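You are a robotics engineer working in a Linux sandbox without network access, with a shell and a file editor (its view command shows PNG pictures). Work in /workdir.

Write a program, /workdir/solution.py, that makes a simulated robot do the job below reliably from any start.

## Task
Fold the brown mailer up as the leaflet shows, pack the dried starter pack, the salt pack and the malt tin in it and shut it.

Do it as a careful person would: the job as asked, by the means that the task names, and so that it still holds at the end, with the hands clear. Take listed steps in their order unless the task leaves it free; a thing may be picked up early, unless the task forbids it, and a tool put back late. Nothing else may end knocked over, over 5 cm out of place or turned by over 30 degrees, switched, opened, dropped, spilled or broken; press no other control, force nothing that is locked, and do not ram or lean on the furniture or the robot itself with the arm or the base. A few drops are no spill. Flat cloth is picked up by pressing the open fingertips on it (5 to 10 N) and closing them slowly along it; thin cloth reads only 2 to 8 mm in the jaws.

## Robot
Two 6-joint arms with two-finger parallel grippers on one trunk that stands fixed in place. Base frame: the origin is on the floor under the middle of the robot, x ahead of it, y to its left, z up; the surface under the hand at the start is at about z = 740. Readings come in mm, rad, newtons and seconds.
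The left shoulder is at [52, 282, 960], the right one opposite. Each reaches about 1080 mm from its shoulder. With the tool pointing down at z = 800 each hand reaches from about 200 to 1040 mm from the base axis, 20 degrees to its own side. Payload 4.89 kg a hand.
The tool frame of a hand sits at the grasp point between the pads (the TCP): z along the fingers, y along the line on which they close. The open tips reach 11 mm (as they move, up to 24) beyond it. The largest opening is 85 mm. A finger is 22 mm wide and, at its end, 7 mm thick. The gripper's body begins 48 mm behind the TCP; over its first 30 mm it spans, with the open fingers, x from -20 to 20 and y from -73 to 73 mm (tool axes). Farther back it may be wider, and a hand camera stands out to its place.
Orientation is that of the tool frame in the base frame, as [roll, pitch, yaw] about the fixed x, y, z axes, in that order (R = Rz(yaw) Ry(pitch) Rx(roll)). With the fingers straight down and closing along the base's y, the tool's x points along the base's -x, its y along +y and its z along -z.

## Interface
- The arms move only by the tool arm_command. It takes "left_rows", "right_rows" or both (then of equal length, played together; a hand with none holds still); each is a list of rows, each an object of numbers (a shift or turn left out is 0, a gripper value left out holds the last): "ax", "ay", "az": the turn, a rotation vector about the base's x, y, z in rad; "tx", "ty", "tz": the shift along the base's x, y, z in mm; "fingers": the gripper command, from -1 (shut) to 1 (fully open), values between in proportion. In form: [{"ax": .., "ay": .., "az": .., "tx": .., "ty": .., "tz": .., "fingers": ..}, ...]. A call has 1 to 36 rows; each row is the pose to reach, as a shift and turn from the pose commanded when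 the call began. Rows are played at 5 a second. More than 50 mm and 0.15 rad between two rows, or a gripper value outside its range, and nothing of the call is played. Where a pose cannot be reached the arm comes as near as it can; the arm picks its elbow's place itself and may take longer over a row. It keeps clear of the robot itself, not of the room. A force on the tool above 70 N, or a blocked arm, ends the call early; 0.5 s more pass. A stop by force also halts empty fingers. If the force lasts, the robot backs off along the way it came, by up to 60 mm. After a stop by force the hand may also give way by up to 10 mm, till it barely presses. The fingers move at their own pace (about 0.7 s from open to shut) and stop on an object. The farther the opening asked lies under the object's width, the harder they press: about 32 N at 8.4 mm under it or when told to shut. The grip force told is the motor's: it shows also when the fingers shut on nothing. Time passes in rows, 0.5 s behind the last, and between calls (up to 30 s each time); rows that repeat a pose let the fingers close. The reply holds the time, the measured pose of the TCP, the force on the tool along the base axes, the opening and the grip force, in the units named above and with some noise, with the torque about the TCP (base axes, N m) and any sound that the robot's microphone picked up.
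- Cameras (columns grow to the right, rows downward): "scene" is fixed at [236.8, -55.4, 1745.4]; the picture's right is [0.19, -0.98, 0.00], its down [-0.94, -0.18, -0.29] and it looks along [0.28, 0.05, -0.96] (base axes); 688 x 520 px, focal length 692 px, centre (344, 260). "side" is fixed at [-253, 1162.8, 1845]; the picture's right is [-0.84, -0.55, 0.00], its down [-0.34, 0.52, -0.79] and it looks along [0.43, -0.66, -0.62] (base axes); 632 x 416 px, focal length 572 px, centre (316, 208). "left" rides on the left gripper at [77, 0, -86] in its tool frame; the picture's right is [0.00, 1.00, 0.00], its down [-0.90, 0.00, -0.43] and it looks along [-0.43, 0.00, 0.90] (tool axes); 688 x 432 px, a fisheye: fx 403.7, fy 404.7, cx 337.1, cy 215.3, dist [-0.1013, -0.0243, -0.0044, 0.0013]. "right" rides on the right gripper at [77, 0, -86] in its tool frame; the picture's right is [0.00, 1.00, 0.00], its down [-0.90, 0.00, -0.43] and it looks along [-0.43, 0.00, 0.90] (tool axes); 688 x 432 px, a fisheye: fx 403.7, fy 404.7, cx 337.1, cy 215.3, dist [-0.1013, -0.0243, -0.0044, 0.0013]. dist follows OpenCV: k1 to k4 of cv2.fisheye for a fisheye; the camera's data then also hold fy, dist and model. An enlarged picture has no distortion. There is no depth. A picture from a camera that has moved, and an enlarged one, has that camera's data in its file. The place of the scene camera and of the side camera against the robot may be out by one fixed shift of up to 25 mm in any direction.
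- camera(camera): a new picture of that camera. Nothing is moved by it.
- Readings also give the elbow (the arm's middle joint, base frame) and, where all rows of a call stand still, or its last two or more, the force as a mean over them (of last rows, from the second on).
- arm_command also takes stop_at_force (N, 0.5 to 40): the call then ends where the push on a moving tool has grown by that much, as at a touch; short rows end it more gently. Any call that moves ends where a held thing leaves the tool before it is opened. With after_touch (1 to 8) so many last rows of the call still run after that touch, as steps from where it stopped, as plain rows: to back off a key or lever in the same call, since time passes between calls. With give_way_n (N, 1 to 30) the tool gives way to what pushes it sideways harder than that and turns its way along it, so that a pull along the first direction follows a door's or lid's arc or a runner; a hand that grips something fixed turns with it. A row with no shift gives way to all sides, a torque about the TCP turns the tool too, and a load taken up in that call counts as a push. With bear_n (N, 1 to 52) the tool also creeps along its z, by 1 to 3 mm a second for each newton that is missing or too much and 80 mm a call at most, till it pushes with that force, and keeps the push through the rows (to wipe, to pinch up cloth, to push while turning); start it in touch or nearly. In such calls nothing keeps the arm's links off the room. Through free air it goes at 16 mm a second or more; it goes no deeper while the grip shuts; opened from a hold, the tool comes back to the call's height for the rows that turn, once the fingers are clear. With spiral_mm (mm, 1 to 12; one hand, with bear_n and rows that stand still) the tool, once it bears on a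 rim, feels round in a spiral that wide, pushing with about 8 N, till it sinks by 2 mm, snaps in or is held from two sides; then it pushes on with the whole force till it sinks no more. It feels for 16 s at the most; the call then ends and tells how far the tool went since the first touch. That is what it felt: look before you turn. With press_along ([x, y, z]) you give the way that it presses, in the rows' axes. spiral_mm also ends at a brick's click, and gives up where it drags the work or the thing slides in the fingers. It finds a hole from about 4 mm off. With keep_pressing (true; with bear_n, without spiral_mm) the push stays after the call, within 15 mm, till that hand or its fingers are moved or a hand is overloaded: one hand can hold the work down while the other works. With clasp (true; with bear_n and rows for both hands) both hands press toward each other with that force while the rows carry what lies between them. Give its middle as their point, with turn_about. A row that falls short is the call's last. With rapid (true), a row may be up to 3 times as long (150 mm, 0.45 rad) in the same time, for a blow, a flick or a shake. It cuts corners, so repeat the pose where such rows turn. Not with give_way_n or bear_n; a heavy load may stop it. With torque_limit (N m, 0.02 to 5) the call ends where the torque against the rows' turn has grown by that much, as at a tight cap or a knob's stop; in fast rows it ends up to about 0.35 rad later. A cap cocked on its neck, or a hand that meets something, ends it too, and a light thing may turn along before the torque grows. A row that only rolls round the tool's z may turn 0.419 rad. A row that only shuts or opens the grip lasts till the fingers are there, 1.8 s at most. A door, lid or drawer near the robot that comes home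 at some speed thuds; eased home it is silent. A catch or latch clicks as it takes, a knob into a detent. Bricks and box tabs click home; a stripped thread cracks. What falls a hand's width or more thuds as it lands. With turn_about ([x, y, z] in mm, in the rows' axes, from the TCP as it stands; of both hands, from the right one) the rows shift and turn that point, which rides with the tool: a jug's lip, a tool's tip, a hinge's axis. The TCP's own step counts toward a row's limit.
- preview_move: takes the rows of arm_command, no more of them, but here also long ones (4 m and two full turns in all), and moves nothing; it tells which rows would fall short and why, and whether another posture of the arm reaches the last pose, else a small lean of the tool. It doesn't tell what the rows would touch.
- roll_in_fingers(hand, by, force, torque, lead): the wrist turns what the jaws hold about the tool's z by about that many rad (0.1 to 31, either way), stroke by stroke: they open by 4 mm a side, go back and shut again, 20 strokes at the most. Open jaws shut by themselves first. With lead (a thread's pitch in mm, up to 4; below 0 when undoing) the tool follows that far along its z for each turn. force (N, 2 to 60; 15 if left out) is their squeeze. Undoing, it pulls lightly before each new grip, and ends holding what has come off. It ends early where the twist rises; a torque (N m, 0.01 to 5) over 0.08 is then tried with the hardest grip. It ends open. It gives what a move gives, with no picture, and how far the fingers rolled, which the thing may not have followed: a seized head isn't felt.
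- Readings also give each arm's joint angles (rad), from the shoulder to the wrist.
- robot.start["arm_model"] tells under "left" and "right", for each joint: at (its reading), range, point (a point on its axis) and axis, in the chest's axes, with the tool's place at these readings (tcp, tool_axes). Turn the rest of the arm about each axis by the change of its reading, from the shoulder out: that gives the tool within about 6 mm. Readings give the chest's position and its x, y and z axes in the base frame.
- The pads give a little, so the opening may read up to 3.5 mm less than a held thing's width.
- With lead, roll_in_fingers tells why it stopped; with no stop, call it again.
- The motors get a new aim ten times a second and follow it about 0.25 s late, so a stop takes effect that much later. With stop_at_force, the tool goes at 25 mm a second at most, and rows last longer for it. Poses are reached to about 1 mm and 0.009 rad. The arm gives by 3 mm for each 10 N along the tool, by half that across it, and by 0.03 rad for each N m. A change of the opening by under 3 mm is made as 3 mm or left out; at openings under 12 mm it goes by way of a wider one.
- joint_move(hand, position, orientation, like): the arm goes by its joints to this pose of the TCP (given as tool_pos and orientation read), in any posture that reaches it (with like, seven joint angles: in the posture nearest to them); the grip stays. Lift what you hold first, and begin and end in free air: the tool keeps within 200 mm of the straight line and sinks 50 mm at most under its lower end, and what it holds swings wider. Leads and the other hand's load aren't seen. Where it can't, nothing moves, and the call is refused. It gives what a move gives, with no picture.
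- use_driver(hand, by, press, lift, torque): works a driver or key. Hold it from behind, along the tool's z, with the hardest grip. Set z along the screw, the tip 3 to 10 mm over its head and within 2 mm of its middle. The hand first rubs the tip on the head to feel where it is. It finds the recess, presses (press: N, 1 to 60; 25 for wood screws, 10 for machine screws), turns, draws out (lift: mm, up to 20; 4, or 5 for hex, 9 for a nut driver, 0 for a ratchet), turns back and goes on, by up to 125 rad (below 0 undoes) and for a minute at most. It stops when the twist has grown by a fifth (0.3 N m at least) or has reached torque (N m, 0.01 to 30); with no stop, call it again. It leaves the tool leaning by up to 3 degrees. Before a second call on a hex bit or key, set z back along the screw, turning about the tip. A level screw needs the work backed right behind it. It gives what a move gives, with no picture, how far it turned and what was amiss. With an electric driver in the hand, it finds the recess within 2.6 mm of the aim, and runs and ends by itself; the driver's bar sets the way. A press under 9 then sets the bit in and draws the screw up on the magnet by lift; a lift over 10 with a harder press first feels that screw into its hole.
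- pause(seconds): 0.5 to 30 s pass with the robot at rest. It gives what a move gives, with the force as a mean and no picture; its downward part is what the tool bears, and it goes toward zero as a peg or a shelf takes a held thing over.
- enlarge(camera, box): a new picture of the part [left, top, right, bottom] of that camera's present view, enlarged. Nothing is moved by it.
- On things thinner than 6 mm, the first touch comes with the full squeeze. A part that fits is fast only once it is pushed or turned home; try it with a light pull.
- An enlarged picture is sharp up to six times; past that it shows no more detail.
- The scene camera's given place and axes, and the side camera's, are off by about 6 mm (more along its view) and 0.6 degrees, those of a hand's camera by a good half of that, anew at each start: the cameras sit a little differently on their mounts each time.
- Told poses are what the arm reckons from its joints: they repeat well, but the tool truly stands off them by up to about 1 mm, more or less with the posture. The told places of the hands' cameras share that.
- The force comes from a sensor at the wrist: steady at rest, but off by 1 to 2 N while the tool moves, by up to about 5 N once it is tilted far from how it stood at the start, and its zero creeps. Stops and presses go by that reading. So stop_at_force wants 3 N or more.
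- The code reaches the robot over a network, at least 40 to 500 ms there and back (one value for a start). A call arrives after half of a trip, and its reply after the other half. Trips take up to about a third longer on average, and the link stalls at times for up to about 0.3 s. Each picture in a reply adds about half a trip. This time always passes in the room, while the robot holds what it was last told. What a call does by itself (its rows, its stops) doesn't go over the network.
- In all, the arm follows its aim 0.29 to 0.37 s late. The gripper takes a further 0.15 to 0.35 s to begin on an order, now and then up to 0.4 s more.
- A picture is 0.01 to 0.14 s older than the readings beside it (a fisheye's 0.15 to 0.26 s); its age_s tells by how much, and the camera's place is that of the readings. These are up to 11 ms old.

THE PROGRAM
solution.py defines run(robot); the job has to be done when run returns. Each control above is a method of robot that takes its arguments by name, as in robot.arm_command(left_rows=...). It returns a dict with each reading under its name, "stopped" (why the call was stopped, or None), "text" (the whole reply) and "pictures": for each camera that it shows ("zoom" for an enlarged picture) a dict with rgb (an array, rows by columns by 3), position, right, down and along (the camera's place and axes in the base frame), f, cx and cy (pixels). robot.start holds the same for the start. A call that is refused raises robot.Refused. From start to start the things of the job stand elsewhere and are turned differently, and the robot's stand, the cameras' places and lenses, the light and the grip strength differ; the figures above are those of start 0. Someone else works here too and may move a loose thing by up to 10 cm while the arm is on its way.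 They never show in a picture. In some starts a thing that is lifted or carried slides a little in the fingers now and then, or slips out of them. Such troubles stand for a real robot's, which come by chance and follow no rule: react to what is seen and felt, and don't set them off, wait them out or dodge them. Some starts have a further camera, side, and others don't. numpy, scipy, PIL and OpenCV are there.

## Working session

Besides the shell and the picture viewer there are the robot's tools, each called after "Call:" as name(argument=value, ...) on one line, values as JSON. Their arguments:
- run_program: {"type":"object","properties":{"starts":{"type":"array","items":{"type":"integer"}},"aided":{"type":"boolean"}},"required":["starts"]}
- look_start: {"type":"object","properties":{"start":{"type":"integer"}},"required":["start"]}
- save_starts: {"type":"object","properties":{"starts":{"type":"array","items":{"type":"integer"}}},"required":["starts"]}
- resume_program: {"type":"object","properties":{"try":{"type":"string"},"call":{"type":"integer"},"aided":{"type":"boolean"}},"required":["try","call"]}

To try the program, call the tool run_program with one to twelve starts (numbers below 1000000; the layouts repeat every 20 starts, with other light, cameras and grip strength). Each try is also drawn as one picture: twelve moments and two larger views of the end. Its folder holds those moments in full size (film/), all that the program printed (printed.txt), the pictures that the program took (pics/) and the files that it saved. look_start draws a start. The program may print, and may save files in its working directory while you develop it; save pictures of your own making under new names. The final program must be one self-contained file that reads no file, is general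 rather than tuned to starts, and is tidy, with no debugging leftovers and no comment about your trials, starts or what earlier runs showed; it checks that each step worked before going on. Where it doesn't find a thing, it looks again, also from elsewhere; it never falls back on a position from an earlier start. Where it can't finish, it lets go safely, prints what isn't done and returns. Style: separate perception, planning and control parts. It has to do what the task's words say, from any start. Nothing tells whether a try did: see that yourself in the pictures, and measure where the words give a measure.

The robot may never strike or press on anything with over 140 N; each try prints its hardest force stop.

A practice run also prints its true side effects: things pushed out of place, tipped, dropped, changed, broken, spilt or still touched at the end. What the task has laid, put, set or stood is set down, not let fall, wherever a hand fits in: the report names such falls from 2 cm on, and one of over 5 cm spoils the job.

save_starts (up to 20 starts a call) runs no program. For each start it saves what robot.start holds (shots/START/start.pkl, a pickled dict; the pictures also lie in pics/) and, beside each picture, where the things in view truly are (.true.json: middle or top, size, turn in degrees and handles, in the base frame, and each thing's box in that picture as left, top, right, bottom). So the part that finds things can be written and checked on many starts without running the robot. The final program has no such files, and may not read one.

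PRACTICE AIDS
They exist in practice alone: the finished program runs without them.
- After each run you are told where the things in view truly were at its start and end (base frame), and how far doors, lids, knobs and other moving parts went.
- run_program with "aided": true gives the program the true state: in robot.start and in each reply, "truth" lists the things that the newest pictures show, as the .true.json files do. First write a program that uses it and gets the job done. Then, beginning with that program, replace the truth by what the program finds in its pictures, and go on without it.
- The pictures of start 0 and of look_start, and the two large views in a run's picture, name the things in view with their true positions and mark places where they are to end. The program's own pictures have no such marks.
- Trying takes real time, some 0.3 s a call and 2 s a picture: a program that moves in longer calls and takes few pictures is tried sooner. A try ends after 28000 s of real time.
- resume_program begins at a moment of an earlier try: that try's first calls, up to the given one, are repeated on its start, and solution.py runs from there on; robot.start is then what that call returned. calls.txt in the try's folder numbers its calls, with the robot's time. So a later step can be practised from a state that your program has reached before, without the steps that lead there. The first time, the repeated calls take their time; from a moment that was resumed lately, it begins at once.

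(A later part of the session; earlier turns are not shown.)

```bash
cd /workdir && cat src/a_geometry.py src/b_vision.py
```

```text
import re

import numpy as np
import cv2
from scipy import ndimage
from scipy.spatial.transform import Rotation

# ======================================================================================
# Geometry: small helpers, the gripper and the mailer (mm and degrees throughout)
# ======================================================================================

U, V, UP = np.eye(3)
SIDE = {"left": -1, "right": 1}
OTHER = {"left": "right", "right": "left"}


class Trouble(Exception):
    """A step could not be done."""


def vec(*values):
    return np.array(values, float)


def unit(v):
    return np.asarray(v, float) / np.linalg.norm(v)


def sin(degrees):
    return np.sin(np.radians(degrees))


def cos(degrees):
    return np.cos(np.radians(degrees))


def wrap(degrees, period=360.0):
    return (degrees + period / 2) % period - period / 2


def turn(axis, degrees):
    return Rotation.from_rotvec(unit(axis) * np.radians(degrees)).as_matrix()


def blend(first, last, part):
    """The orientation that lies so far on the way from one to the other."""
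    return Rotation.from_rotvec(Rotation.from_matrix(last @ first.T).as_rotvec() * part).as_matrix() @ first


def sweep(first, last, step):
    return np.linspace(first, last, int(np.ceil(abs(last - first) / step)) + 1)


class Frame:
    """A place and an orientation."""

    def __init__(self, origin, axes):
        self.origin, self.axes = np.asarray(origin, float), np.asarray(axes, float)

    @classmethod
    def level(cls, x, y, z, yaw):
        return cls((x, y, z), turn(UP, yaw))

    @property
    def yaw(self):
        return np.degrees(np.arctan2(self.axes[1, 0], self.axes[0, 0]))

    def __mul__(self, other):
        return Frame(self.world(other.origin), self.axes @ other.axes)

    def inverse(self):
        return Frame(-self.origin @ self.axes, self.axes.T)

    def world(self, points):
        return np.asarray(points) @ self.axes.T + self.origin

    def local(self, points):
        return (np.asarray(points) - self.origin) @ self.axes

    def moved(self, shift):
        return Frame(self.origin + shift, self.axes)

    def drawn_back(self, distance):
        return self.moved(-distance * self.axes[:, 2])


PAD_HALF_WIDTH, PAD_THICKNESS = 11.0, 6.7


def tip_length(opening):
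    """How far the fingertips reach beyond the TCP at this opening."""
    return np.sqrt(57.5 ** 2 - (opening / 2 - 5.5) ** 2) - 33.0


def stance(camera, lean_u=0.0, lean_v=0.0):
    """Tool axes with the fingers down, the wrist leaning so, and the camera toward `camera`."""
    z = -unit((np.tan(np.radians(lean_u)), np.tan(np.radians(lean_v)), 1.0))
    x = unit(camera - z * (camera @ z))
    return np.column_stack([x, np.cross(z, x), z])


def tip_at(point, axes, opening=0.0):
    """The tool pose with the middle between the fingertips at `point`."""
    return Frame(point - axes[:, 2] * tip_length(opening), axes)


def tip_against(point, push, axes, opening=0.0):
    """The tool pose whose fingertips, moving along `push`, just reach `point`."""
    reach = PAD_HALF_WIDTH * abs(axes[:, 0] @ push) + (opening / 2 + PAD_THICKNESS) * abs(axes[:, 1] @ push)
    return tip_at(point - reach * push, axes, opening)


# The mailer's frame lies on the table under the middle of its base: u runs along the base to the
# right, v across it toward the lid. Outlines are those of the flat blank.
CARD = 3.0
HALF_DEPTH, HALF_LENGTH, EAR_HINGE, WING_HINGE, WALL, LID = 51.6, 93.4, 90.0, 82.0, 61.0, 99.6


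def both_halves(half):
    return half + [(-u, v) for u, v in half[::-1]]


def describe_mailer():
    """For each panel: the one it hangs on, a point of its crease, the way out from there, its outline."""
    panels = {
        "base": (None, (0, 0), V, both_halves([(93.4, -51.6), (93.4, 51.6)])),
        "front": ("base", (0, -51.6), -V, both_halves([(5, -103), (12, -112.6), (90, -112.6), (90, -51.6)])),
        "back": ("base", (0, 51.6), V, both_halves([(90, 51.6), (90, 112.6)])),
        "lid": ("back", (0, 112.6), V, both_halves([(82, 112.6), (82, 212.2)])),
        "flap": ("lid", (0, 212.2), V, both_halves([(77.5, 212.2), (77.5, 244.5), (74.6, 255.5), (66.5, 263.6), (55.5, 266.5)])),
    }
    ear = [(90, 54.5), (137.5, 54.5), (137.5, 94), (112, 110), (90, 110)]
    wing = [(82, 114.5), (92, 115.5), (108, 123), (124, 139), (134, 157), (134, 187), (82, 206)]
    for hand, s in SIDE.items():
        for name, parent, hinge, outline in (
                ("back ear", "back", 90, ear),
                ("front ear", "front", 90, [(u, -v) for u, v in ear]),
                ("wing", "lid", 82, wing),
                ("outer", "base", 93.4, [(93.4, -53), (154.4, -53), (154.4, 53), (93.4, 53)]),
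                ("top", hand + " outer", 154.4, [(154.4, -49), (161.3, -49), (161.3, 49), (154.4, 49)]),
                ("inner", hand + " top", 161.3, [(161.3, -49), (220.3, -46), (220.3, 46), (161.3, 49)])):
            panels[f"{hand} {name}"] = (parent, (s * hinge, 0), s * U, [(s * u, v) for u, v in outline])
    return panels


def dotted(outline, spacing=6.0):
    """Points all round an outline, its corners among them."""
    corners = np.array(outline, float)
    return np.vstack([np.linspace(a, b, int(np.linalg.norm(b - a) / spacing) + 1, endpoint=False)
                      for a, b in zip(corners, np.roll(corners, -1, axis=0))])


PANELS = describe_mailer()
CREASES = list(PANELS)[1:]
FLAT_FACES = {name: [np.insert(dotted(panel[3]), 2, z, axis=1) for z in (0, CARD)] for name, panel in PANELS.items()}


def mailer_faces(angles):
    """The outlines of both faces of every panel, with the creases bent by these angles."""
    frames = {"base": Frame(np.zeros(3), np.eye(3))}
    for name, angle in zip(CREASES, angles):
        parent, hinge, out, _ = PANELS[name]
        hinge, spin = vec(*hinge, CARD / 2), turn(vec(out[1], -out[0], 0), angle)
        frames[name] = frames[parent] * Frame(hinge - spin @ hinge, spin)
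    return [frames[name].world(face) for name in PANELS for face in FLAT_FACES[name]]


# The things to pack: width and length (a round one has none), and their common height.
THINGS = {"malt tin": (46.0, None), "dried starter pack": (45.0, 70.0), "salt pack": (40.0, 65.0)}
THING_HEIGHT = 17.0


def thing_outline(name, z):
    """A thing's outline at this height, its width along x."""
    width, length = THINGS[name]
    if length:
        outline = dotted(both_halves([(width / 2, -length / 2), (width / 2, length / 2)]))
    else:
        outline = width / 2 * np.c_[cos(np.arange(0, 360, 15)), sin(np.arange(0, 360, 15))]
    return np.insert(outline, 2, z, axis=1)

# ======================================================================================
# Perception: colours, outlines and the estimate of where things are
# ======================================================================================

TABLE = 740.0
CAMERAS = ("scene", "left", "right")


def ramp(values, zero, one):
    return np.clip((values - zero) / (one - zero), 0, 1)


def plane_grid(centre, half, cell, z):
    """Points of a level plane round `centre`, x growing with the first index and y with the second."""
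    x, y = (c + cell * np.arange(-int(h / cell), int(h / cell) + 1) for c, h in zip(centre, np.broadcast_to(half, 2)))
    return np.stack(np.broadcast_arrays(x[:, None], y[None, :], z), -1)


def paint(outlines, shape):
    """A mask of the filled outlines, which are given as (column, row) points."""
    mask = np.zeros(shape, np.uint8)
    for outline in outlines:
        cv2.fillPoly(mask, [np.round(np.clip(outline, -2e4, 2e4) * 16).astype(np.int32)], 1, shift=4)
    return mask


def sample(image, pixels):
    """The image's values at these (column, row) points; zero outside it."""
    return ndimage.map_coordinates(image, [pixels[..., 1], pixels[..., 0]], order=1)


class View:
    """A picture, with its colours told apart from those of the table's wood."""

    def __init__(self, camera, picture, error):
        self.camera, self.picture, self.error = camera, picture, error
        self.told = Frame(picture["position"], np.column_stack([picture[k] for k in ("right", "down", "along")]))
        self.shape = picture["rgb"].shape[:2]
        logs = np.log(cv2.GaussianBlur(picture["rgb"].astype(np.float32), (0, 0), 0.9) + 6)
        self.red, self.yellow, self.light = self._against_table(logs[..., 0] - logs[..., 1], logs[..., 1] - logs[..., 2], logs[..., 1])
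        self.table = ramp(self.red, 0.036, 0.018) * (self.red > -0.04) * (np.abs(self.yellow) < 0.1) * (self.light > -1.1)
        self.card = ramp(self.red, 0.018, 0.036) * (self.red < 0.3) * (np.abs(self.yellow - 0.14) < 0.2) * (self.light > -1.7)

    def _against_table(self, red, yellow, light):
        """The wood's hue drifts with its brightness; this follows that drift and takes it out."""
        pixels = self.project(plane_grid((480, 100), (260, 700), 7, TABLE).reshape(-1, 3))
        pixels = pixels[self.holds(pixels)]
        if len(pixels) < 100:
            return red - 9, yellow - 9, light - 9
        values = np.column_stack([sample(each, pixels) for each in (red, yellow, light)])
        some = values[::len(values) // 500 + 1]
        alike = np.exp(-np.sum(((some[:, None] - some) / (0.02, 0.04, 0.15)) ** 2, -1))
        usual = some[np.argmax(alike.sum(1) * np.exp(3 * some[:, 2]) * ramp(some[:, 1], 0.08, 0.18))]
        curve = {0: usual}
        for step in [*range(1, 12), *range(-1, -22, -1)]:
            guess = curve[step - np.sign(step)] * (1, 1, 0) + (0, 0, usual[2] + 0.05 * step)
            near = values[np.all(np.abs(values - guess) < (0.02, 0.05, 0.025), axis=1)]
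            curve[step] = np.r_[np.median(near[:, :2], axis=0), guess[2]] if len(near) > 25 else guess
            curve[step][0] = min(curve[step][0], usual[0] + 0.04)
        reds, yellows, lights = np.array([curve[step] for step in sorted(curve)]).T
        return red - np.interp(light, lights, reds), yellow - np.interp(light, lights, yellows), light - usual[2]

    def pose(self, error=None):
        """Where the camera truly is; the error of a hand's camera rides with it."""
        error = self.error if error is None else error
        mount = np.eye(3) if self.camera == "scene" else self.told.axes
        spin = Rotation.from_rotvec(mount @ np.radians(error[3:])).as_matrix()
        return Frame(self.told.origin + mount @ error[:3], spin @ self.told.axes)

    def project(self, points, error=None):
        local, lens = self.pose(error).local(points), self.picture
        if lens.get("model") == "fisheye":
            radius = np.hypot(local[..., 0], local[..., 1]) + 1e-9
            angle = np.minimum(np.arctan2(radius, local[..., 2]), 1.25)
            scale = angle * np.polyval([*lens["dist"][::-1], 1], angle ** 2) / radius
        else:
            scale = 1 / np.maximum(local[..., 2], 1)
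        return local[..., :2] * scale[..., None] * (lens["f"], lens.get("fy", lens["f"])) + (lens["cx"], lens["cy"])

    def holds(self, pixels):
        return np.all((pixels > 3) & (pixels < np.array(self.shape[::-1]) - 4), axis=-1)

    def evidence(self, name):
        """For each pixel: 1 where it looks like this thing, -1 where like its ground, 0 where like neither."""
        if name == "mailer":
            return self.card - self.table
        if name == "malt tin":
            thing = (self.red > 0.33) & (self.yellow < 0.12) & (self.light > -2.2)
        elif name == "salt pack":
            thing = (self.red < -0.17) & (self.yellow < -0.33) & (self.light > -2.0)
        else:
            thing = ramp(self.red, -0.008, -0.022) * (self.red > -0.13) * (np.abs(self.yellow) < 0.1) * (self.light > -0.9)
        return thing - (self.table + self.card) * (1 - thing)

    def search(self, name, outlines, frame, reach, yaws, cell):
        """Scores a shape at places round `frame`, turned by each yaw. Returns frames at which to find it and scores."""
        eye, level = self.pose().origin, (frame * Frame(outlines[-1][0], np.eye(3))).origin[2]
        level = TABLE if name == "mailer" else level

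        def shadow(yaw):
            shapes = [(frame * Frame.level(0, 0, 0, yaw)).world(each) for each in outlines]
            return [(eye + (p - eye) * ((level - eye[2]) / (p[:, 2:] - eye[2])) - frame.origin)[:, 1::-1] / cell for p in shapes]

        shadows = [shadow(yaw) for yaw in yaws]
        half = int(max(np.abs(np.vstack(each)).max() for each in shadows)) + 8
        spots = plane_grid(frame.origin[:2], np.asarray(reach) + half * cell + 0.01, cell, level)
        flat = sample(self.evidence(name), self.project(spots)).astype(np.float32)
        scores = []
        for each in shadows:
            inside = paint([outline + half for outline in each], (2 * half + 1,) * 2)
            rim = cv2.dilate(inside, np.ones((13, 13), np.uint8)) - inside
            pattern = (0.6 * inside / inside.sum() - 0.4 * rim / rim.sum()).astype(np.float32)
            scores.append(cv2.matchTemplate(flat, pattern, cv2.TM_CCORR))
        return np.array(scores)


def best_match(scores, frame, yaws, cell):
    """The frame at the peak of a search's scores, and the score there."""
    k, i, j = np.unravel_index(np.argmax(scores), scores.shape)
    shift = vec(i - scores.shape[1] // 2, j - scores.shape[2] // 2, 0) * cell
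    return (frame * Frame.level(0, 0, 0, yaws[k])).moved(shift), float(scores[k, i, j])


class Tracker:
    """A Kalman estimate of the mailer's pose and creases together with how each camera truly sits.

    It is measured by the edges at which the card stands out against the table."""

    POSE, ANGLES, SHAPE = slice(0, 6), slice(6, 6 + len(CREASES)), 6 + len(CREASES)
    ENDS = np.cumsum([len(face) for name in PANELS for face in FLAT_FACES[name]])

    def __init__(self):
        self.state = np.zeros(self.SHAPE + 6 * len(CAMERAS))
        spread = [0] * self.SHAPE + [16] * 3 + [0.6] * 3 + ([3] * 3 + [0.35] * 3) * 2
        self.covariance = np.diag(np.square(spread))

    @property
    def frame(self):
        return Frame.level(*self.state[:2], TABLE, self.state[5])

    def angle(self, crease):
        return self.state[6 + CREASES.index(crease)]

    def error(self, camera, state=None):
        first = self.SHAPE + 6 * CAMERAS.index(camera)
        return (self.state if state is None else state)[first:first + 6]

    def outlines(self, state=None):
        state = self.state if state is None else state
        pose = Frame(state[:3] + UP * TABLE, turn(UP, state[5]) @ Rotation.from_euler("xy", state[3:5], degrees=True).as_matrix())
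        return [pose.world(face) for face in mailer_faces(state[self.ANGLES])]

    def _reset(self, index, value, spread):
        self.state[index] = value
        self.covariance[index, :] = self.covariance[:, index] = 0
        self.covariance[index, index] = spread ** 2

    def put(self, frame, spread=5.0):
        """Starts anew from a rough place of the mailer."""
        for index, pair in enumerate(zip((*frame.origin[:2], 0, 0, 0, frame.yaw), (spread, spread, 0.4, 0.25, 0.25, spread / 3))):
            self._reset(index, *pair)
        for crease in CREASES:
            self.expect(crease, self.angle(crease), 1.5 if abs(self.angle(crease)) < 20 else 3.0)

    def expect(self, crease, angle, spread):
        self._reset(6 + CREASES.index(crease), angle, spread)

    def agreement(self, views, state):
        """How much more card than table lies inside the mailer's outline, in square millimetres."""
        outlines, total = self.outlines(state), 0.0
        for view in views:
            mask = paint([view.project(each) for each in outlines], view.shape)
            pixel = np.linalg.norm(view.told.origin - self.frame.origin) / view.picture["f"]
            total += np.sum(view.evidence("mailer")[mask > 0]) * pixel ** 2
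        return total

    def scan(self, views, crease, angles):
        """Finds the angle of one crease from afar; where the pictures don't tell, the expected one stays."""
        index, expected = 6 + CREASES.index(crease), self.angle(crease)
        states = np.tile(self.state, (len(angles), 1))
        states[:, index] = angles
        scores = [self.agreement(views, state) - 6 * abs(state[index] - expected) for state in states]
        self.expect(crease, angles[int(np.argmax(scores))], 5.0)

    def _edges(self, view, state, narrowing):
        """Outline points that lie on the silhouette: how far off the seen edge is, and how the state moves them."""
        place = lambda points, at: view.project(points, self.error(view.camera, at))
        outlines = self.outlines(state)
        drawn = [place(each, state) for each in outlines]
        mask = paint([each * 3 + 1 for each in drawn], (view.shape[0] * 3, view.shape[1] * 3))
        pixels = np.vstack(drawn)
        normals = np.vstack([np.roll(each, -1, 0) - np.roll(each, 1, 0) for each in drawn])[:, ::-1] * (1, -1)
        normals /= np.linalg.norm(normals, axis=1, keepdims=True) + 1e-9
        clear = lambda side: sum(sample(mask, (pixels + side * far * normals) * 3 + 1) for far in (0.7, 3, 6)) == 0
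        outward = clear(1).astype(int) - clear(-1)
        chosen = np.flatnonzero((outward != 0) & view.holds(pixels))
        pixels, normals = pixels[chosen], normals[chosen] * outward[chosen, None]
        points = np.vstack(outlines)[chosen]
        rates = np.zeros((len(chosen), len(state)))
        for index in range(len(state)):
            nudged = state + 0.05 * (np.arange(len(state)) == index)
            moved = np.vstack(self.outlines(nudged))[chosen] if index < self.SHAPE else points
            rates[:, index] = np.sum((place(moved, nudged) - pixels) * normals, 1) / 0.05
        span = np.clip(3 * narrowing * np.sqrt(np.sum(rates @ self.covariance * rates, 1)), 3, 40)

        offsets, evidence = np.arange(-44, 44.1, 0.5), view.evidence("mailer")
        across = pixels[:, None] + normals[:, None] * offsets[:, None]
        profile = np.mean([sample(evidence, across + (normals[:, ::-1] * (side, -side))[:, None]) for side in (-1.5, 0, 1.5)], 0)
        inner = ndimage.correlate1d(profile, np.r_[np.linspace(1, 2, 7), np.zeros(8)] / 10.5)
        outer = ndimage.correlate1d(profile, np.r_[np.zeros(8), np.linspace(2, 1, 7)] / 10.5)
        strength = (inner - outer) * (inner > 0.4) * (outer < -0.4) * (np.abs(offsets) <= span[:, None])
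        best = np.argmax(strength * (1 - 0.3 * (offsets / span[:, None]) ** 2), 1)
        seen = strength[np.arange(len(best)), best] > 0
        scale = view.picture["f"] / np.linalg.norm(points - view.told.origin, axis=1)
        weights = seen / (2 * scale + 2) ** 2 / (1 + (offsets[best] / np.maximum(span / 3, 1.2)) ** 2)
        return rates, offsets[best], weights, seen

    def update(self, views):
        """Fits the estimate to these pictures; returns the length of edge (mm) that bears it out."""
        self.covariance[self.SHAPE:, self.SHAPE:] += np.diag(np.square([0.1] * 3 + [0.01] * 3 + ([0.35] * 3 + [0.04] * 3) * 2))
        known, state = np.linalg.inv(self.covariance), self.state.copy()
        for narrowing in (1, 0.8, 0.6, 0.4, 0.25, 0.15, 0.1, 0.05):
            rates, offsets, weights, seen = (np.concatenate(each) for each in zip(*[self._edges(view, state, narrowing) for view in views]))
            information = known + rates.T * weights @ rates
            state += np.linalg.solve(information, rates.T @ (weights * offsets) + known @ (self.state - state))
        self.state[:], self.covariance = state, np.linalg.inv(information)
        return 5.0 * np.sum(seen & (np.abs(offsets) < 2))
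```

```bash
cd /workdir && cat src/c_arms.py src/d_control.py src/x_aid.py
```

```text
# ======================================================================================
# Planning: what the arms can reach
# ======================================================================================

HAND_CAPSULES = [((0, 0, 18), (0, 0, -10), 13), ((0, -14, -25), (0, 14, -25), 19), ((0, -46, -65), (0, 46, -65), 22),
                 ((0, 0, -105), (0, 0, -150), 41), ((-38, 0, -95), (-38, 0, -112), 22), ((40, 0, -122), (81, 0, -101), 12),
                 ((81, 0, -101), (82, 0, -103), 23)]


def gaps(first, second):
    """The clearance between each capsule (end, end, radius) of one set and each of another."""
    (a, b, r), (c, d, s) = first, second
    points = a[:, None] + (b - a)[:, None] * np.linspace(0, 1, 12)[:, None]
    offsets, along = points[:, :, None] - c, d - c
    part = np.clip(np.sum(offsets * along, -1) / np.sum(along * along, -1), 0, 1)
    return np.linalg.norm(offsets - part[..., None] * along, axis=-1).min(1) - r[:, None] - s


class Arm:
    """The kinematics of one arm, from the robot's own description of it."""

    JOINTS = [0, 1, 3, 4, 5, 6]

    def __init__(self, start, hand):
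        model = {key: np.array(value, float) for key, value in start["arm_model"][hand].items()}
        chest = Frame(start["chest position"], np.transpose(start["chest axes"]))
        self.rest, self.limits = model["at"][self.JOINTS], model["range"][self.JOINTS]
        self.points = chest.world(model["point"][self.JOINTS])
        self.axes = np.array([unit(chest.axes @ axis) for axis in model["axis"][self.JOINTS]])
        self.tool = chest * Frame(model["tcp"], Rotation.from_matrix(model["tool_axes"].T).as_matrix())

    def forward(self, joints):
        """The tool's pose, and a point and the direction of each joint's axis."""
        spins = Rotation.from_rotvec(self.axes * (joints - self.rest)[:, None]).as_matrix()
        link, points, axes = Frame(np.zeros(3), np.eye(3)), [], []
        for point, axis, spin in zip(self.points, self.axes, spins):
            points.append(link.world(point))
            axes.append(link.axes @ axis)
            link = link * Frame(point - spin @ point, spin)
        return link * self.tool, np.array(points), np.array(axes)

    def _refine(self, pose, joints):
        for _ in range(25):
            tool, points, axes = self.forward(joints)
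            miss = np.r_[pose.origin - tool.origin, 300 * Rotation.from_matrix(pose.axes @ tool.axes.T).as_rotvec()]
            if np.linalg.norm(miss) < 0.5:
                return joints
            rates = np.c_[np.cross(axes, tool.origin - points), 300 * axes].T
            change = np.linalg.solve(rates.T @ rates + 60 * np.eye(6), rates.T @ miss)
            joints = joints + change * min(1, 0.4 / np.abs(change).max())
        return None

    def solve(self, pose, near=None):
        """Joint angles for the pose, going on from `near` or else in the resting posture; None if out of reach."""
        if near is None:
            upright = Rotation.align_vectors([self.tool.axes[:, 2]], [pose.axes[:, 2]])[0].as_matrix()
            joints = self._refine(Frame(pose.origin, upright.T @ self.tool.axes), self.rest)
            joints = None if joints is None else self._refine(pose, joints)
            if joints is not None:
                joints[5] = wrap(joints[5], 2 * np.pi)
        else:
            joints = self._refine(pose, near)
        if joints is None or np.any(np.abs(joints - self.limits.mean(1)) > np.ptp(self.limits, axis=1) / 2 - 0.05):
            return None
        return joints

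    def follow(self, poses, joints=None):
        """Joint angles along a path, or None if the arm can't keep to it."""
        result = []
        for pose in poses:
            joints = self.solve(pose, joints)
            if joints is None:
                return None
            result.append(joints)
        return result

    def capsules(self, joints):
        tool, (base, shoulder, elbow, wrist, roll, flange), axes = self.forward(joints)
        side, along = unit(shoulder - base), tool.axes[:, 2]
        upper = elbow + side * ((shoulder - elbow) @ side)
        parts = [(base - UP * 120, base + UP * 20, 62), (base, shoulder + side * 15, 60), (shoulder, upper, 55),
                 (upper + side * 15, elbow, 58), (elbow, wrist, 42), (wrist - side * 10, roll, 42),
                 (roll + (roll - flange) * 0.15, flange, 42), (flange - along * 115, flange - along * 5, 40)]
        parts += [(tool.world(a), tool.world(b), r) for a, b, r in HAND_CAPSULES]
        return tuple(np.array(each, float) for each in zip(*parts))

    def own_gap(self, capsules):
        """How near the wrist and hand come to the arm's own foot and upper arm."""
        return gaps([each[:3] for each in capsules], [each[6:] for each in capsules]).min()

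# ======================================================================================
# Control: moving the two hands
# ======================================================================================

class Hands:
    """Turns paths of tool poses into the robot's rows and keeps the latest readings."""

    def __init__(self, robot):
        self.robot, self.reply = robot, robot.start
        self.aim = {hand: self.pose(hand) for hand in SIDE}
        self.clicks = 0

    def pose(self, hand):
        axes = Rotation.from_euler("xyz", self.reply[hand + "_orientation"]).as_matrix()
        return Frame(self.reply[hand + "_tool_pos"], axes)

    def force(self, hand):
        return np.array(self.reply[hand + "_force"], float)

    def opening(self, hand):
        return float(self.reply[hand + "_gripper_width"])

    def wait(self, seconds):
        self.reply = self.robot.pause(seconds=seconds)

    def _steps(self, hand, path, step):
        """Cuts a path of poses, or (pose, opening) pairs, into steps that one row can make."""
        here, steps = self.aim[hand], []
        for stop in path:
            there, opening = stop if isinstance(stop, tuple) else (stop, None)
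            shift = there.origin - here.origin
            spin = Rotation.from_matrix(there.axes @ here.axes.T).as_rotvec()
            count = max(1, int(np.ceil(max(np.linalg.norm(shift) / step, np.linalg.norm(spin) / 0.145) - 1e-6)))
            for part in np.arange(1, count + 1) / count:
                axes = Rotation.from_rotvec(spin * part).as_matrix() @ here.axes
                steps.append((Frame(here.origin + shift * part, axes), opening))
            here = there
        return steps

    def _row(self, hand, pose, opening):
        start = self.aim[hand]
        spin = Rotation.from_matrix(pose.axes @ start.axes.T).as_rotvec()
        row = dict(zip(("tx", "ty", "tz", "ax", "ay", "az"), map(float, np.r_[pose.origin - start.origin, spin])))
        if opening is not None:
            row["fingers"] = float(np.clip(opening / 42.5 - 1, -1, 1))
        return row

    def play(self, paths, step=48.0, **options):
        """Moves the hands along their paths together; returns why it stopped early, or None."""
        steps = {hand: self._steps(hand, path, step) for hand, path in paths.items()}
        first, count = 0, max(map(len, steps.values()))
        while first < count:
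            part = {hand: [each[min(i, len(each) - 1)] for i in range(first, min(first + 36, count))]
                    for hand, each in steps.items()}
            rows = {hand + "_rows": [self._row(hand, *each) for each in part[hand]] for hand in part}
            self.reply = self.robot.arm_command(**rows, **options)
            self.clicks += "click" in self.reply["text"]
            stopped = self.reply["stopped"]
            if not stopped:
                self.aim.update({hand: part[hand][-1][0] for hand in part})
                first += 36
                continue
            self.aim = {hand: self.pose(hand) for hand in SIDE}
            if "left the tool" not in stopped:
                return stopped
            first += int(re.search(r"row (\d+)", stopped).group(1)) - 1
            rest = {hand: each[min(first, len(each) - 1):] for hand, each in steps.items()}
            return self.play(rest, step, **options)
        return None

    def move(self, hand, path, step=48.0):
        stopped = self.play({hand: path}, step)
        if stopped:
            raise Trouble(f"the {hand} hand was stopped: {stopped}")

    def travel(self, hand, path, step=48.0):
        """A move that ends in free air, where the reading of the pose can be taken as the aim."""
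        self.move(hand, path, step)
        miss = np.linalg.norm(self.pose(hand).origin - self.aim[hand].origin)
        self.aim[hand] = self.pose(hand)
        if miss > 8:
            raise Trouble(f"the {hand} hand fell {miss:.0f} mm short")

    def press(self, hand, touch, force):
        """Goes down past the pose `touch`, where the hand meets something, until it bears `force`."""
        along = touch.axes[:, 2]
        give = -0.18 * UP - 0.13 * along * along[2]  # mm for each N; the arm is softer along the tool
        free = self.force(hand)[2]
        pose = touch.moved(give * force)
        self.move(hand, [touch.moved(UP * 2), pose], step=12)
        for _ in range(3):
            missing = force - (self.force(hand)[2] - free)
            if abs(missing) < max(1.2, 0.2 * force):
                break
            pose = pose.moved(give * missing)
            self.move(hand, [pose])
        return pose

    def grip(self, hand, opening):
        self.move(hand, [(self.aim[hand], opening)] * 6)
        return self.opening(hand)

import pickle
np.set_printoptions(precision=1, suppress=True, linewidth=200)
SIG=[[200.8, -23.0, 1722.5], [250.2, -35.0, 1740.8], [257.0, -59.6, 1753.7], [321.4, 8.9, 1766.3], [184.8, -73.1, 1723.4], [258.1, 132.9, 1752.9], [110.0, -84.0, 2073.3], [320.3, -72.7, 1764.0], [304.6, -65.2, 1762.5], [293.5, -227.6, 1725.4], [331.0, 107.1, 1768.6], [418.1, -55.3, 1774.5]]
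def variant(robot): return int(np.argmin(np.linalg.norm(np.array(SIG)-robot.start['pictures']['scene']['position'],axis=1)))
def short(n): return ''.join(w[0] for w in n.split()) if n!='lid' else n
PIV={'back wall':(0,51.6),'front wall':(0,-51.6),'left outer wall':(-93.4,0),'right outer wall':(93.4,0)}
class Aid:
    where=False
    def __init__(s,robot,job):
        s.r,s.j=robot,job; s.log=[]; s.npic=0; s.ang={}
    def truth(s,r=None): return {t['name'].replace('brown mailer ',''):t for t in (r or s.j.hands.reply).get('truth',[])}
    def shot(s,cam,tag='',box=None):
        r=s.r.enlarge(camera=cam,box=box) if box else s.r.camera(camera=cam)
        s.j.hands.reply={**s.j.hands.reply,'truth':r.get('truth',[])}; s.log.append(dict(tag=tag,cam=cam,ang=dict(s.ang),reply={k:v for k,v in s.j.hands.reply.items() if k not in('pictures','arm_model')},pic=list(r['pictures'].values())[0]))
        pickle.dump(s.log[-1],open('shot_%03d.pkl'%len(s.log),'wb')); s.log[-1]=None
        return r
    def zoom(s,cam,tag='',size=420,z=70):
        c=s.cams.get(cam) if hasattr(s,'cams') else None
        if c is None: s.cams=getattr(s,'cams',{}); c=s.cams[cam]=s.r.start['pictures'].get(cam) or s.r.camera(camera=cam)['pictures'][cam]
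        d=s.j.box.world(vec(0,20,z))-c['position']; q=np.array([d@c['right'],d@c['down']])*c['f']/(d@c['along'])+[c['cx'],c['cy']]
        w=.5*c['f']*size/np.linalg.norm(d); H,W=c['rgb'].shape[:2]
        return s.shot(cam,tag,[max(0,int(q[0]-w)),max(0,int(q[1]-w*H/W)),min(W,int(q[0]+w)),min(H,int(q[1]+w*H/W))])
    def fit(s):
        T=s.truth(); A=[];B=[]
        for k,p in PIV.items():
            if k in T: A.append(p); B.append(T[k]['pivot'][:2])
        if 'brown mailer' in T:
            m=T['brown mailer']; A.append((0,0)); B.append(m['centre'][:2])
            for e in(-1,1): A.append((e*60,0)); B.append(np.array(m['centre'][:2])+e*60*vec(cos(m['yaw']),sin(m['yaw'])))
        if len(A)<2: return None
        A=np.array(A,float);B=np.array(B,float); a,b=(A-A.mean(0))@[1,1j],(B-B.mean(0))@[1,1j]; z=np.sum(b*a.conj()); z/=abs(z); c=B.mean(0)@[1,1j]-z*(A.mean(0)@[1,1j])
        return Frame.level(c.real,c.imag,740,np.degrees(np.angle(z)))
    def locate(s): s.j.box=s.fit() or s.j.box
    def rep(s,tag):
        T=s.truth(); f=s.fit(); h=s.j.hands; now={short(k):round(v['now']) for k,v in T.items() if 'now' in v}
        ch={k:v for k,v in now.items() if abs(v-s.ang.get(k,0))>=2}; s.ang.update(ch); m=T.get('brown mailer',{})
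        R=s.j.box.axes if s.j.box else np.eye(3)
        print(tag,'t%.0f'%h.reply['time'],'%.0f %.0f %.1f'%(*f.origin[:2],f.yaw) if f else '?','z%.0f tilt%.0f'%(m['centre'][2],m['tilt']) if m and (m['tilt']>.5 or m['centre'][2]>742) else '',' '.join('%s=%d'%x for x in ch.items()),
              *['%s%s w%.1f'%(k[0].upper(),h.force(k)@R,h.opening(k))+('@%s'%s.j.box.local(h.pose(k).origin) if s.where and s.j.box else '') for k in SIDE if np.linalg.norm(h.force(k))>2 or k in s.j.pinching],flush=True)
    def step(s,tag,cam='side'):
        if cam: s.zoom(cam if cam in s.r.start['pictures'] else 'scene',tag)
        s.rep(tag); s.locate()
    def spy(s,*names):
        for name in names:
            def g(*a,f=getattr(s.j,name),name=name,**k):
                r=f(*a,**k); s.rep('  '+name); return r
            setattr(s.j,name,g)
    def listen(s):
        f=s.r.arm_command; h=s.j.hands
        class R:
            def __getattr__(_,n): return getattr(s.r,n)
            def arm_command(_,**k):
                r=f(**k); x=' | '.join(l for l in r['text'].split('\n') if l.strip() and not l.startswith(('time','left_','right_','chest','left joints allow','right joints allow')))
                if x: print('    > t%.1f'%r['time'],x[:260],flush=True)
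                return r
            def pause(_,**k):
                r=s.r.pause(**k); h.reply=r; s.rep('  wait'); return r
        h.robot=R()

def run(robot):
    j=Job(robot); a=Aid(robot,j); a.listen(); j.mark=lambda t:a.rep('  '+t)
    try: trial(robot,j,a,variant(robot) if 'scene' in robot.start['pictures'] else 0)
    except Trouble as e: print('TROUBLE',e); a.step('trouble')
```

```bash
cd /workdir && cat src/e_fold.py
```

```text
def panel_point(hinge, out, angle, radius):
    """A point on the outer face of a panel that has swung up by `angle`."""
    return (hinge + UP * CARD / 2 + radius * (out * cos(angle) + UP * sin(angle))
            + CARD / 2 * (out * sin(angle) - UP * cos(angle)))


def panel_path(hinge, out, axes, angles, radii):
    """Tool poses that keep the shut fingertips' near edge on a panel's outer face as it swings up."""
    near_edge = PAD_HALF_WIDTH * unit(axes[:, 0] * (axes[:, 0] @ out))
    return [tip_at(panel_point(hinge, out, a, r) + near_edge, axes)
            for a, r in zip(angles, np.broadcast_to(radii, len(angles)))]


def finger_at(point, toward, axes, opening, behind=0.0):
    """The tool pose with the tip of the finger on the side `toward` at `point`, `behind` its pad's face."""
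    across = unit(axes[:, 1] * (axes[:, 1] @ toward))
    return tip_at(point - across * (opening / 2 + behind), axes, opening)


class Job:
    def __init__(self, robot):
        self.hands = Hands(robot)
        self.box = None
        self.pinching = set()
        self.way_out = {}

    # --- moves in the mailer's frame ---
    def placed(self, path):
        return [(self.box * p[0], p[1]) if isinstance(p, tuple) else self.box * p for p in path]

    def move(self, hand, path, step=48.0):
        self.hands.move(hand, self.placed(path), step)

    def travel(self, hand, path, step=48.0):
        self.hands.travel(hand, self.placed(path), step)

    def here(self, hand):
        return self.box.inverse() * self.hands.aim[hand]

    def park(self, hand, before=()):
        s = SIDE[hand]
        self.travel(hand, [*before, tip_at(vec(s * 230, -30, 170), stance(unit(s * U - V), s * 25))])

    # --- holding ---
    def hold_down(self, hand, point, axes, opening=0, force=28):
        touch = tip_against(point, -UP, axes, opening)
        self.travel(hand, [(touch.moved(UP * 70).drawn_back(30), opening), touch.moved(UP * 10)])
        self.hands.press(hand, self.box * touch, force)

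    def hold_wall(self, hand, pinch, gap, force):
        self.travel(hand, [(pinch.drawn_back(100), gap), pinch])
        self.hands.grip(hand, 0)
        self.pinching.add(hand)
        self.hands.press(hand, self.hands.aim[hand], force)

    def hold_side(self, hand):
        s = SIDE[hand]
        self.hold_down(hand, vec(s * 178, 0, CARD), stance(s * U, s * 22), 70, 24)

    def hold_front(self, hand, gap=44, force=5):
        s = SIDE[hand]
        self.hold_wall(hand, self.wall_pinch(s * 45, s * U, s * 17, 88), gap, force)

    def hold_under_flap(self, hand):
        """Pinches the front wall from the front, as the folded flap and wing bar the way from above."""
        pinch, way = self.wall_pinch(SIDE[hand] * 24, SIDE[hand] * U, 0, 87), [UP * 36, vec(0, -55, 40), vec(SIDE[hand] * 90, -70, 90)]
        self.travel(hand, [(pinch.moved(shift), 30) for shift in way[::-1]] + [pinch])
        self.hands.grip(hand, 0)
        self.pinching.add(hand)
        self.way_out[hand] = way
        self.hands.press(hand, self.hands.aim[hand], 5)

    def hold_back(self, hand, slack=76.0):
        """Pinches the top of the lid and stands the back wall upright by it."""
        s = SIDE[hand]

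        def pose(wall, lid):
            crease = vec(s * 45, HALF_DEPTH, CARD / 2) + WALL * vec(0, cos(wall), sin(wall))
            return Frame(crease, turn(U, wall + lid - 90)) * tip_at(vec(0, 0, 93), stance(s * U, s * 10), CARD)

        self.travel(hand, [(pose(slack, 1).drawn_back(100).moved(vec(0, -110, 0)), 80), pose(slack, 1).drawn_back(100), pose(slack, 1)])
        self.hands.grip(hand, 0)
        self.pinching.add(hand)
        self.move(hand, [pose(a, np.interp(a, (slack, 91), (1, 3))) for a in sweep(slack, 91, 4)])
        self.hands.press(hand, self.hands.aim[hand], 5)

    def back_stop(self):
        """Sets the left fingertips behind the box, so that it can't slide away from the other hand."""
        stop = tip_against(vec(0, HALF_DEPTH + CARD / 2 - 2, 26), -V, turn(UP, -38) @ stance(U, -52))
        self.travel("left", [(stop.drawn_back(150).moved(vec(-60, 0, 30)), 0), stop.drawn_back(60), stop.moved(V * 6)])
        self.move("left", [stop])
        self.way_out["left"] = [V * 8, -stop.axes[:, 2] * 90 + V * 8]

    def let_go(self, hand):
        eased = self.box.inverse() * self.hands.pose(hand)
        if hand in self.pinching:
            self.pinching.remove(hand)
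            self.move(hand, [(eased, 32)] * 4)
        elif self.hands.opening(hand) > 20:
            self.move(hand, [(eased, 85)] * 3)
        self.park(hand, [eased.moved(shift) for shift in self.way_out.pop(hand, (UP * 8, UP * 85))])

    # --- step 2 ---
    def prise_front_wall(self, hand, u, axes, top=115, squeeze=19.0):
        """Presses the fingertips against the flat wall's edge, carries it up by friction, then pushes it on."""
        hinge = vec(u, -HALF_DEPTH, 0)
        pose = lambda a, r: tip_against(panel_point(hinge, -V, a, r), V, axes)
        beside = pose(0, WALL + 7)
        self.travel(hand, [(beside.moved(UP * 110), 0), beside.moved(UP * 10)])
        free = self.hands.force(hand) @ self.box.axes[:, 1]
        down = self.box.inverse() * self.hands.press(hand, self.box * beside, 2.0)
        advance = 9.0
        while True:
            self.move(hand, [down.moved(V * advance)] * 2, step=4)
            missing = squeeze + self.hands.force(hand) @ self.box.axes[:, 1] - free
            print('    adv %.1f missing %.1f' % (advance, missing))
            if missing < 2:
                break
            advance += min(missing / 3.0, 4.0)
            if advance > 26:
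                raise Trouble("the front wall's edge was not felt")
        interference = squeeze / 3.5
        hinge = hinge + V * (advance - 7 - interference)
        path = [pose(a, WALL - interference) for a in np.r_[sweep(3, 24, 3), sweep(29, 44, 5)]]
        self.move(hand, path + [pose(42, WALL), pose(36, WALL + 6), pose(12, WALL + 8)])
        self.mark('lifted')
        low = lambda a: pose(a, WALL).moved(-UP * np.interp(a, (4, 24, 90), (0, 18, 13)))
        self.move(hand, [low(a) for a in sweep(8, 88, 8)] + [pose(a, 48) for a in sweep(96, top, 8)])
        self.mark('top')
        self.travel(hand, [pose(a, 48) for a in sweep(top, 90, 13)] + [low(a) for a in (76, 60, 44)] + [low(44).moved(vec(0, -15, 70))])

    def mark(self, tag):
        pass

    def wall_pinch(self, u, camera, lean, angle):
        """The tool pose that pinches the front wall when that stands at `angle`."""
        foot, spin = vec(0, -HALF_DEPTH, CARD / 2), turn(U, 90 - angle)
        return Frame(foot - spin @ foot, spin) * tip_at(vec(u, -HALF_DEPTH, 36), stance(camera, lean), CARD)

    def slide(self, hand, camera, goal):
        pinch = self.wall_pinch(SIDE[hand] * 28, camera, 0, 86)
        wide = pinch.moved(vec(0, -10, -2))
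        self.travel(hand, [(wide.moved(UP * 90), 72), wide])
        self.hands.grip(hand, 0)
        self.pinching.add(hand)
        self.hands.move(hand, [self.box * wide.moved(UP * 2), goal * pinch], step=25)
        self.box = goal
        self.let_go(hand)

    def fold_front_wall(self, top=142, dwell=20):
        pose = lambda a: self.wall_pinch(45, U, 17, a)
        self.hold_front("right", 66)
        sunk = self.here("right").origin[2] - pose(88).origin[2]
        self.move("right", [pose(a).moved(UP * sunk) for a in sweep(88, top, 6)])
        self.hands.wait(dwell)
        self.move("right", [pose(a).moved(UP * sunk) for a in sweep(top, 88, 8)])

    def heel(self, holder, pivot, angle, pitch=0.0):
        """Tips the mailer up on its far side with the hand that pinches the front wall; returns the way back."""
        level, s = self.here(holder), SIDE[holder]
        about = vec(s * pivot, -HALF_DEPTH, 0)
        spin = turn(V, s * angle) @ turn(U, pitch)
        self.move(holder, [Frame(about + spin @ (level.origin - about), spin @ level.axes)], step=15)
        return level

    def scoop(self, hand, point, axes, reach):
        """Slides the shut fingers, lying low, under a panel from the side."""
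        under = tip_at(point, axes)
        outside = under.moved(-unit(axes[:, 2] * vec(1, 1, 0)) * reach)
        self.travel(hand, [(outside.moved(UP * 60), 0), outside, under], step=40)

    def back_wall(self, top=145, dwell=20):
        hinge, axes = vec(-54, HALF_DEPTH, 0), turn(UP, -12) @ stance(U, -60)
        pose = lambda a: tip_against(panel_point(hinge, V, a, 184), -V * sin(a) + UP * cos(a), axes)
        level = self.heel("right", 200, 15, 16)
        self.scoop("left", vec(-54, 238, 13), axes, 60)
        self.move("right", [level], step=15)
        self.let_go("right")
        self.hold_down("right", vec(0, 2, CARD), stance(-V, 12, -16))
        self.move("left", [pose(a) for a in np.r_[sweep(12, 96, 7), sweep(84, 36, 12)]])
        self.let_go("right")
        self.hold_side("right")
        self.move("left", [pose(a) for a in sweep(44, top, 8)])
        self.hands.wait(dwell)
        back = [pose(a) for a in sweep(top, 60, 13)]
        self.park("left", back + [back[-1].moved(vec(-130, 0, 20))])

    # --- steps 3 and 6 ---
    def fold_in(self, hand, hinge, end, radius, lean, lean_back, top, dwell, slack=0.0):
        """Swings an ear or wing round its upright crease; `end` is 1 at the back and -1 at the front."""
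        s, foot, spin = SIDE[hand], vec(0, end * HALF_DEPTH, CARD / 2), turn(U, -end * slack)
        wall = Frame(foot - spin @ foot, spin)

        def pose(a):
            along, push = vec(s * cos(a), -end * sin(a), 0), vec(-s * sin(a), -end * cos(a), 0)
            axes = turn(UP, s * end * np.interp(a, (0, 50, 120), (8, 0, -lean_back))) @ stance(-V, s * lean)
            return wall * tip_against(hinge + radius * along - push * CARD / 2, push, axes)

        start = pose(-28)
        self.travel(hand, [(start.drawn_back(90), 0), start])
        self.move(hand, [pose(a) for a in sweep(-15, top, 14)])
        self.hands.wait(dwell)
        self.travel(hand, [pose(a) for a in sweep(top, 55, 22)] + [pose(55).drawn_back(80)])

    def ear(self, hand, end, top=160, dwell=3):
        hinge = vec(SIDE[hand] * EAR_HINGE, end * HALF_DEPTH, 22)
        self.fold_in(hand, hinge, end, 37, 58, 24 if end > 0 else 12, top, dwell, 8 if end > 0 else 4)

    def wing(self, hand, top=165, dwell=3):
        self.fold_in(hand, vec(SIDE[hand] * WING_HINGE, HALF_DEPTH + 2, 104), 1, 39, 62, 18, top, dwell)

    # --- steps 4 and 5 ---
    def raise_side(self, hand, top=98):
        s, holder = SIDE[hand], OTHER[hand]
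        hinge, out, axes = vec(s * HALF_LENGTH, -26, 0), s * U, stance(-s * U, s * 60)
        level = self.heel(holder, 120, 12, 4)
        self.scoop(hand, hinge + out * 104 + UP * 13, axes, 60)
        self.move(holder, [level], step=15)
        pose = lambda a: tip_against(panel_point(hinge, out, a, 104), -out * sin(a) + UP * cos(a), axes)
        self.move(hand, [pose(a) for a in sweep(18, top, 10)] + [pose(top)] * 3)
        self.park(hand, [pose(a) for a in sweep(top, 50, 16)] + [pose(50).moved(out * 70)])

    def roll(self, hand, gap=52.0, radius=37.0):
        s = SIDE[hand]
        axes = lambda lean: stance(-V, s * lean, -10)

        def pose(outer, top):
            """The inner fingertip on the inner wall; it keeps its place there, as sliding would curl the finger."""
            way = lambda a: vec(s * cos(a), 0, sin(a))
            touch = (vec(s * HALF_LENGTH, -4, CARD / 2) + WALL * way(outer) + 7 * way(outer + min(top, 90))
                     + radius * way(outer + top) + CARD / 2 * way(outer + top - 90))
            back = np.interp(outer + top, (130, 190), (PAD_THICKNESS, 0))
            return finger_at(touch, -s * U, axes(np.interp(outer + top, (90, 180, 244), (32, 22, 0))), gap, back)

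        start = pose(34, 0)
        self.travel(hand, [(start.moved(vec(s * 55, 0, 40)), gap), start.moved(vec(s * 40, 0, 0))])
        path = [pose(a, 0) for a in sweep(44, 90, 8)] + [pose(90, a) for a in sweep(10, 154, 8)]
        self.move(hand, path, step=9)
        self.pinching.add(hand)
        self.mark('rolled')

    def seat(self, hand):
        """Squeezes the doubled wall and works it down until its tab clicks into the slot."""
        pinch = tip_at(vec(SIDE[hand] * 90, -4, 24), stance(-V, 0, -10), 10)
        clicks = self.hands.clicks
        for depth in (15, 18, 21):
            self.move(hand, [(pinch, 0)] * 12)
            for _ in range(2):
                if self.hands.opening(hand) > 11.5:
                    self.hands.grip(hand, 26)
                    self.hands.grip(hand, 0)
            self.mark('squeezed')
            self.move(hand, [pinch.moved(-UP * depth)] * 2, step=3)
            self.mark('pushed')
            loose = [(pinch.moved(-UP * 4), 14)] * 6 + [(pinch.moved(-UP * 4), 10.7)] * 6
            self.move(hand, loose + [pinch.moved(-UP * 9)] * 3 + [(pinch.moved(-UP * 4), 26)] * 4)
            self.mark('loose')
            if self.hands.clicks > clicks:
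                self.move(hand, [(pinch, 0)] * 6)
                return
        raise Trouble(f"the {hand} tab did not click into its slot")

    # --- packing ---
    def pick(self, item, width, grasp):
        """Takes a thing across its width, with the tool at `grasp` in the thing's frame."""
        self.hands.travel("right", [(item * grasp.moved(UP * 110), width + 26), item * grasp.moved(UP * 30)])
        self.hands.move("right", [item * grasp], step=20)
        self.hands.grip("right", width - 6)
        self.hands.travel("right", [item * grasp.moved(UP * 45)], step=30)

    def put(self, grasp, width, u, v, gap):
        down = grasp.moved(vec(u, v, CARD + gap))
        self.travel("right", [grasp.moved(vec(215, -15, 45)), grasp.moved(vec(170, -15, 85)), down.moved(vec(0, -5, 80)), down.moved(UP * 30)], step=35)
        self.move("right", [down.moved(UP * 8)], step=15)
        self.move("right", [down] * 2, step=5)
        self.hands.grip("right", width + 5)
        self.move("right", [down.moved(UP * 26)], step=15)

    def shove(self, first, last, axes):
        way = unit(last - first)
        pose = lambda p: tip_against(p + UP * 15, way, axes)
        self.move("right", [(self.here("right"), 0)] * 4 + [pose(first - way * 8).moved(UP * 22), pose(first - way * 8)], step=15)
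        self.move("right", [pose(last)] * 2, step=6)
        self.move("right", [pose(last - way * 6), pose(last - way * 6).moved(UP * 24)], step=15)

    def leave_box(self):
        up = self.here("right").moved(vec(0, -8, 60))
        self.travel("right", [up, up.moved(vec(190, -30, 10))])

    def pack(self, item, width, lean, off, depth, u, v, push, gap=0.0):
        axes = stance(-V, 0, -lean)
        grasp = tip_at(vec(0, off, 17 - depth), axes, width)
        self.pick(item, width, grasp)
        self.put(grasp, width, u, v, gap)
        if push:
            face = vec(u - np.sign(push) * width / 2, v + off, 0)
            self.shove(face, face + U * push, axes)
        self.leave_box()

    # --- steps 6 and 7 ---
    def tuck_flap(self, top=108, gap=9.0):
        crease = vec(-62, HALF_DEPTH + 2, CARD / 2 + WALL + LID)

        def pose(a):
            axes = turn(U, a) @ np.column_stack([UP, -V, U])
            return tip_at(crease + turn(U, a) @ vec(0, 0, 33), axes, gap)

        self.travel("left", [(pose(0).drawn_back(110), 40), pose(0)])
        self.hands.grip("left", gap)
        self.move("left", [pose(a) for a in sweep(0, top, 8)] + [pose(top)] + [pose(a) for a in sweep(top, 48, 8)])
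        self.hands.grip("left", 34)
        self.travel("left", [pose(48).drawn_back(110)])

    def shut_lid(self, gap=44.0, top=94, dwell=10):
        hinge = vec(10, HALF_DEPTH, CARD / 2 + WALL)

        def pose(lid, flap):
            """The front finger's tip on the flap while the rear finger's lies on the lid."""
            lid_axes, flap_axes = turn(U, lid), turn(U, lid + flap)
            crease = hinge + lid_axes @ vec(0, 0, LID)
            on_flap = crease + flap_axes @ vec(0, CARD / 2, 32)
            inward, down = lid_axes @ V, lid_axes @ -UP
            depth = CARD / 2 - (on_flap - crease) @ inward
            on_lid = on_flap + inward * depth + down * np.sqrt(gap ** 2 - depth ** 2)
            across = unit(on_lid - on_flap)
            return tip_at((on_lid + on_flap) / 2, np.column_stack([U, -across, np.cross(U, -across)]), gap)

        start = finger_at(hinge + vec(0, -27, 145), -V, stance(U), gap)
        self.travel("right", [(start.moved(vec(120, 0, 30)), gap), start.moved(UP * 30)])
        free = self.hands.force("right")[2]
        self.move("right", [start, start.moved(vec(0, -4, -30)), start.moved(vec(0, -18, -50)), pose(32, 108), pose(40, 114)], step=12)
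        for bend in (117, 125, 133):
            self.move("right", [pose(46, bend), pose(51, bend)], step=8)
            self.mark('bent')
            self.move("right", [pose(a, bend - 0.3 * (a - 56)) for a in sweep(54, 66, 2)] + [pose(66, bend - 3)] * 2)
            if self.hands.force("right")[2] - free < 7:
                break
            self.mark('jam')
        else:
            raise Trouble("the flap did not go in")
        self.mark('flap in')
        on_lid = lambda lid, lean, opening: (finger_at(hinge + turn(U, lid) @ vec(0, CARD / 2, 58), V, stance(U, 0, lean), opening), opening)
        self.move("right", [on_lid(66.5, *each) for each in zip(np.linspace(-21, -6, 9), np.linspace(48, 80, 9))] + [on_lid(66.5, -6, 80)] * 2)
        self.mark('opened')
        self.move("right", [on_lid(a, -6, 80) for a in sweep(70, top, 3)])
        self.mark('down')
        self.hands.wait(dwell)
        self.park("right", [(on_lid(top, -6, 80)[0].moved(UP * z), 85) for z in (3, 8, 70)])
```

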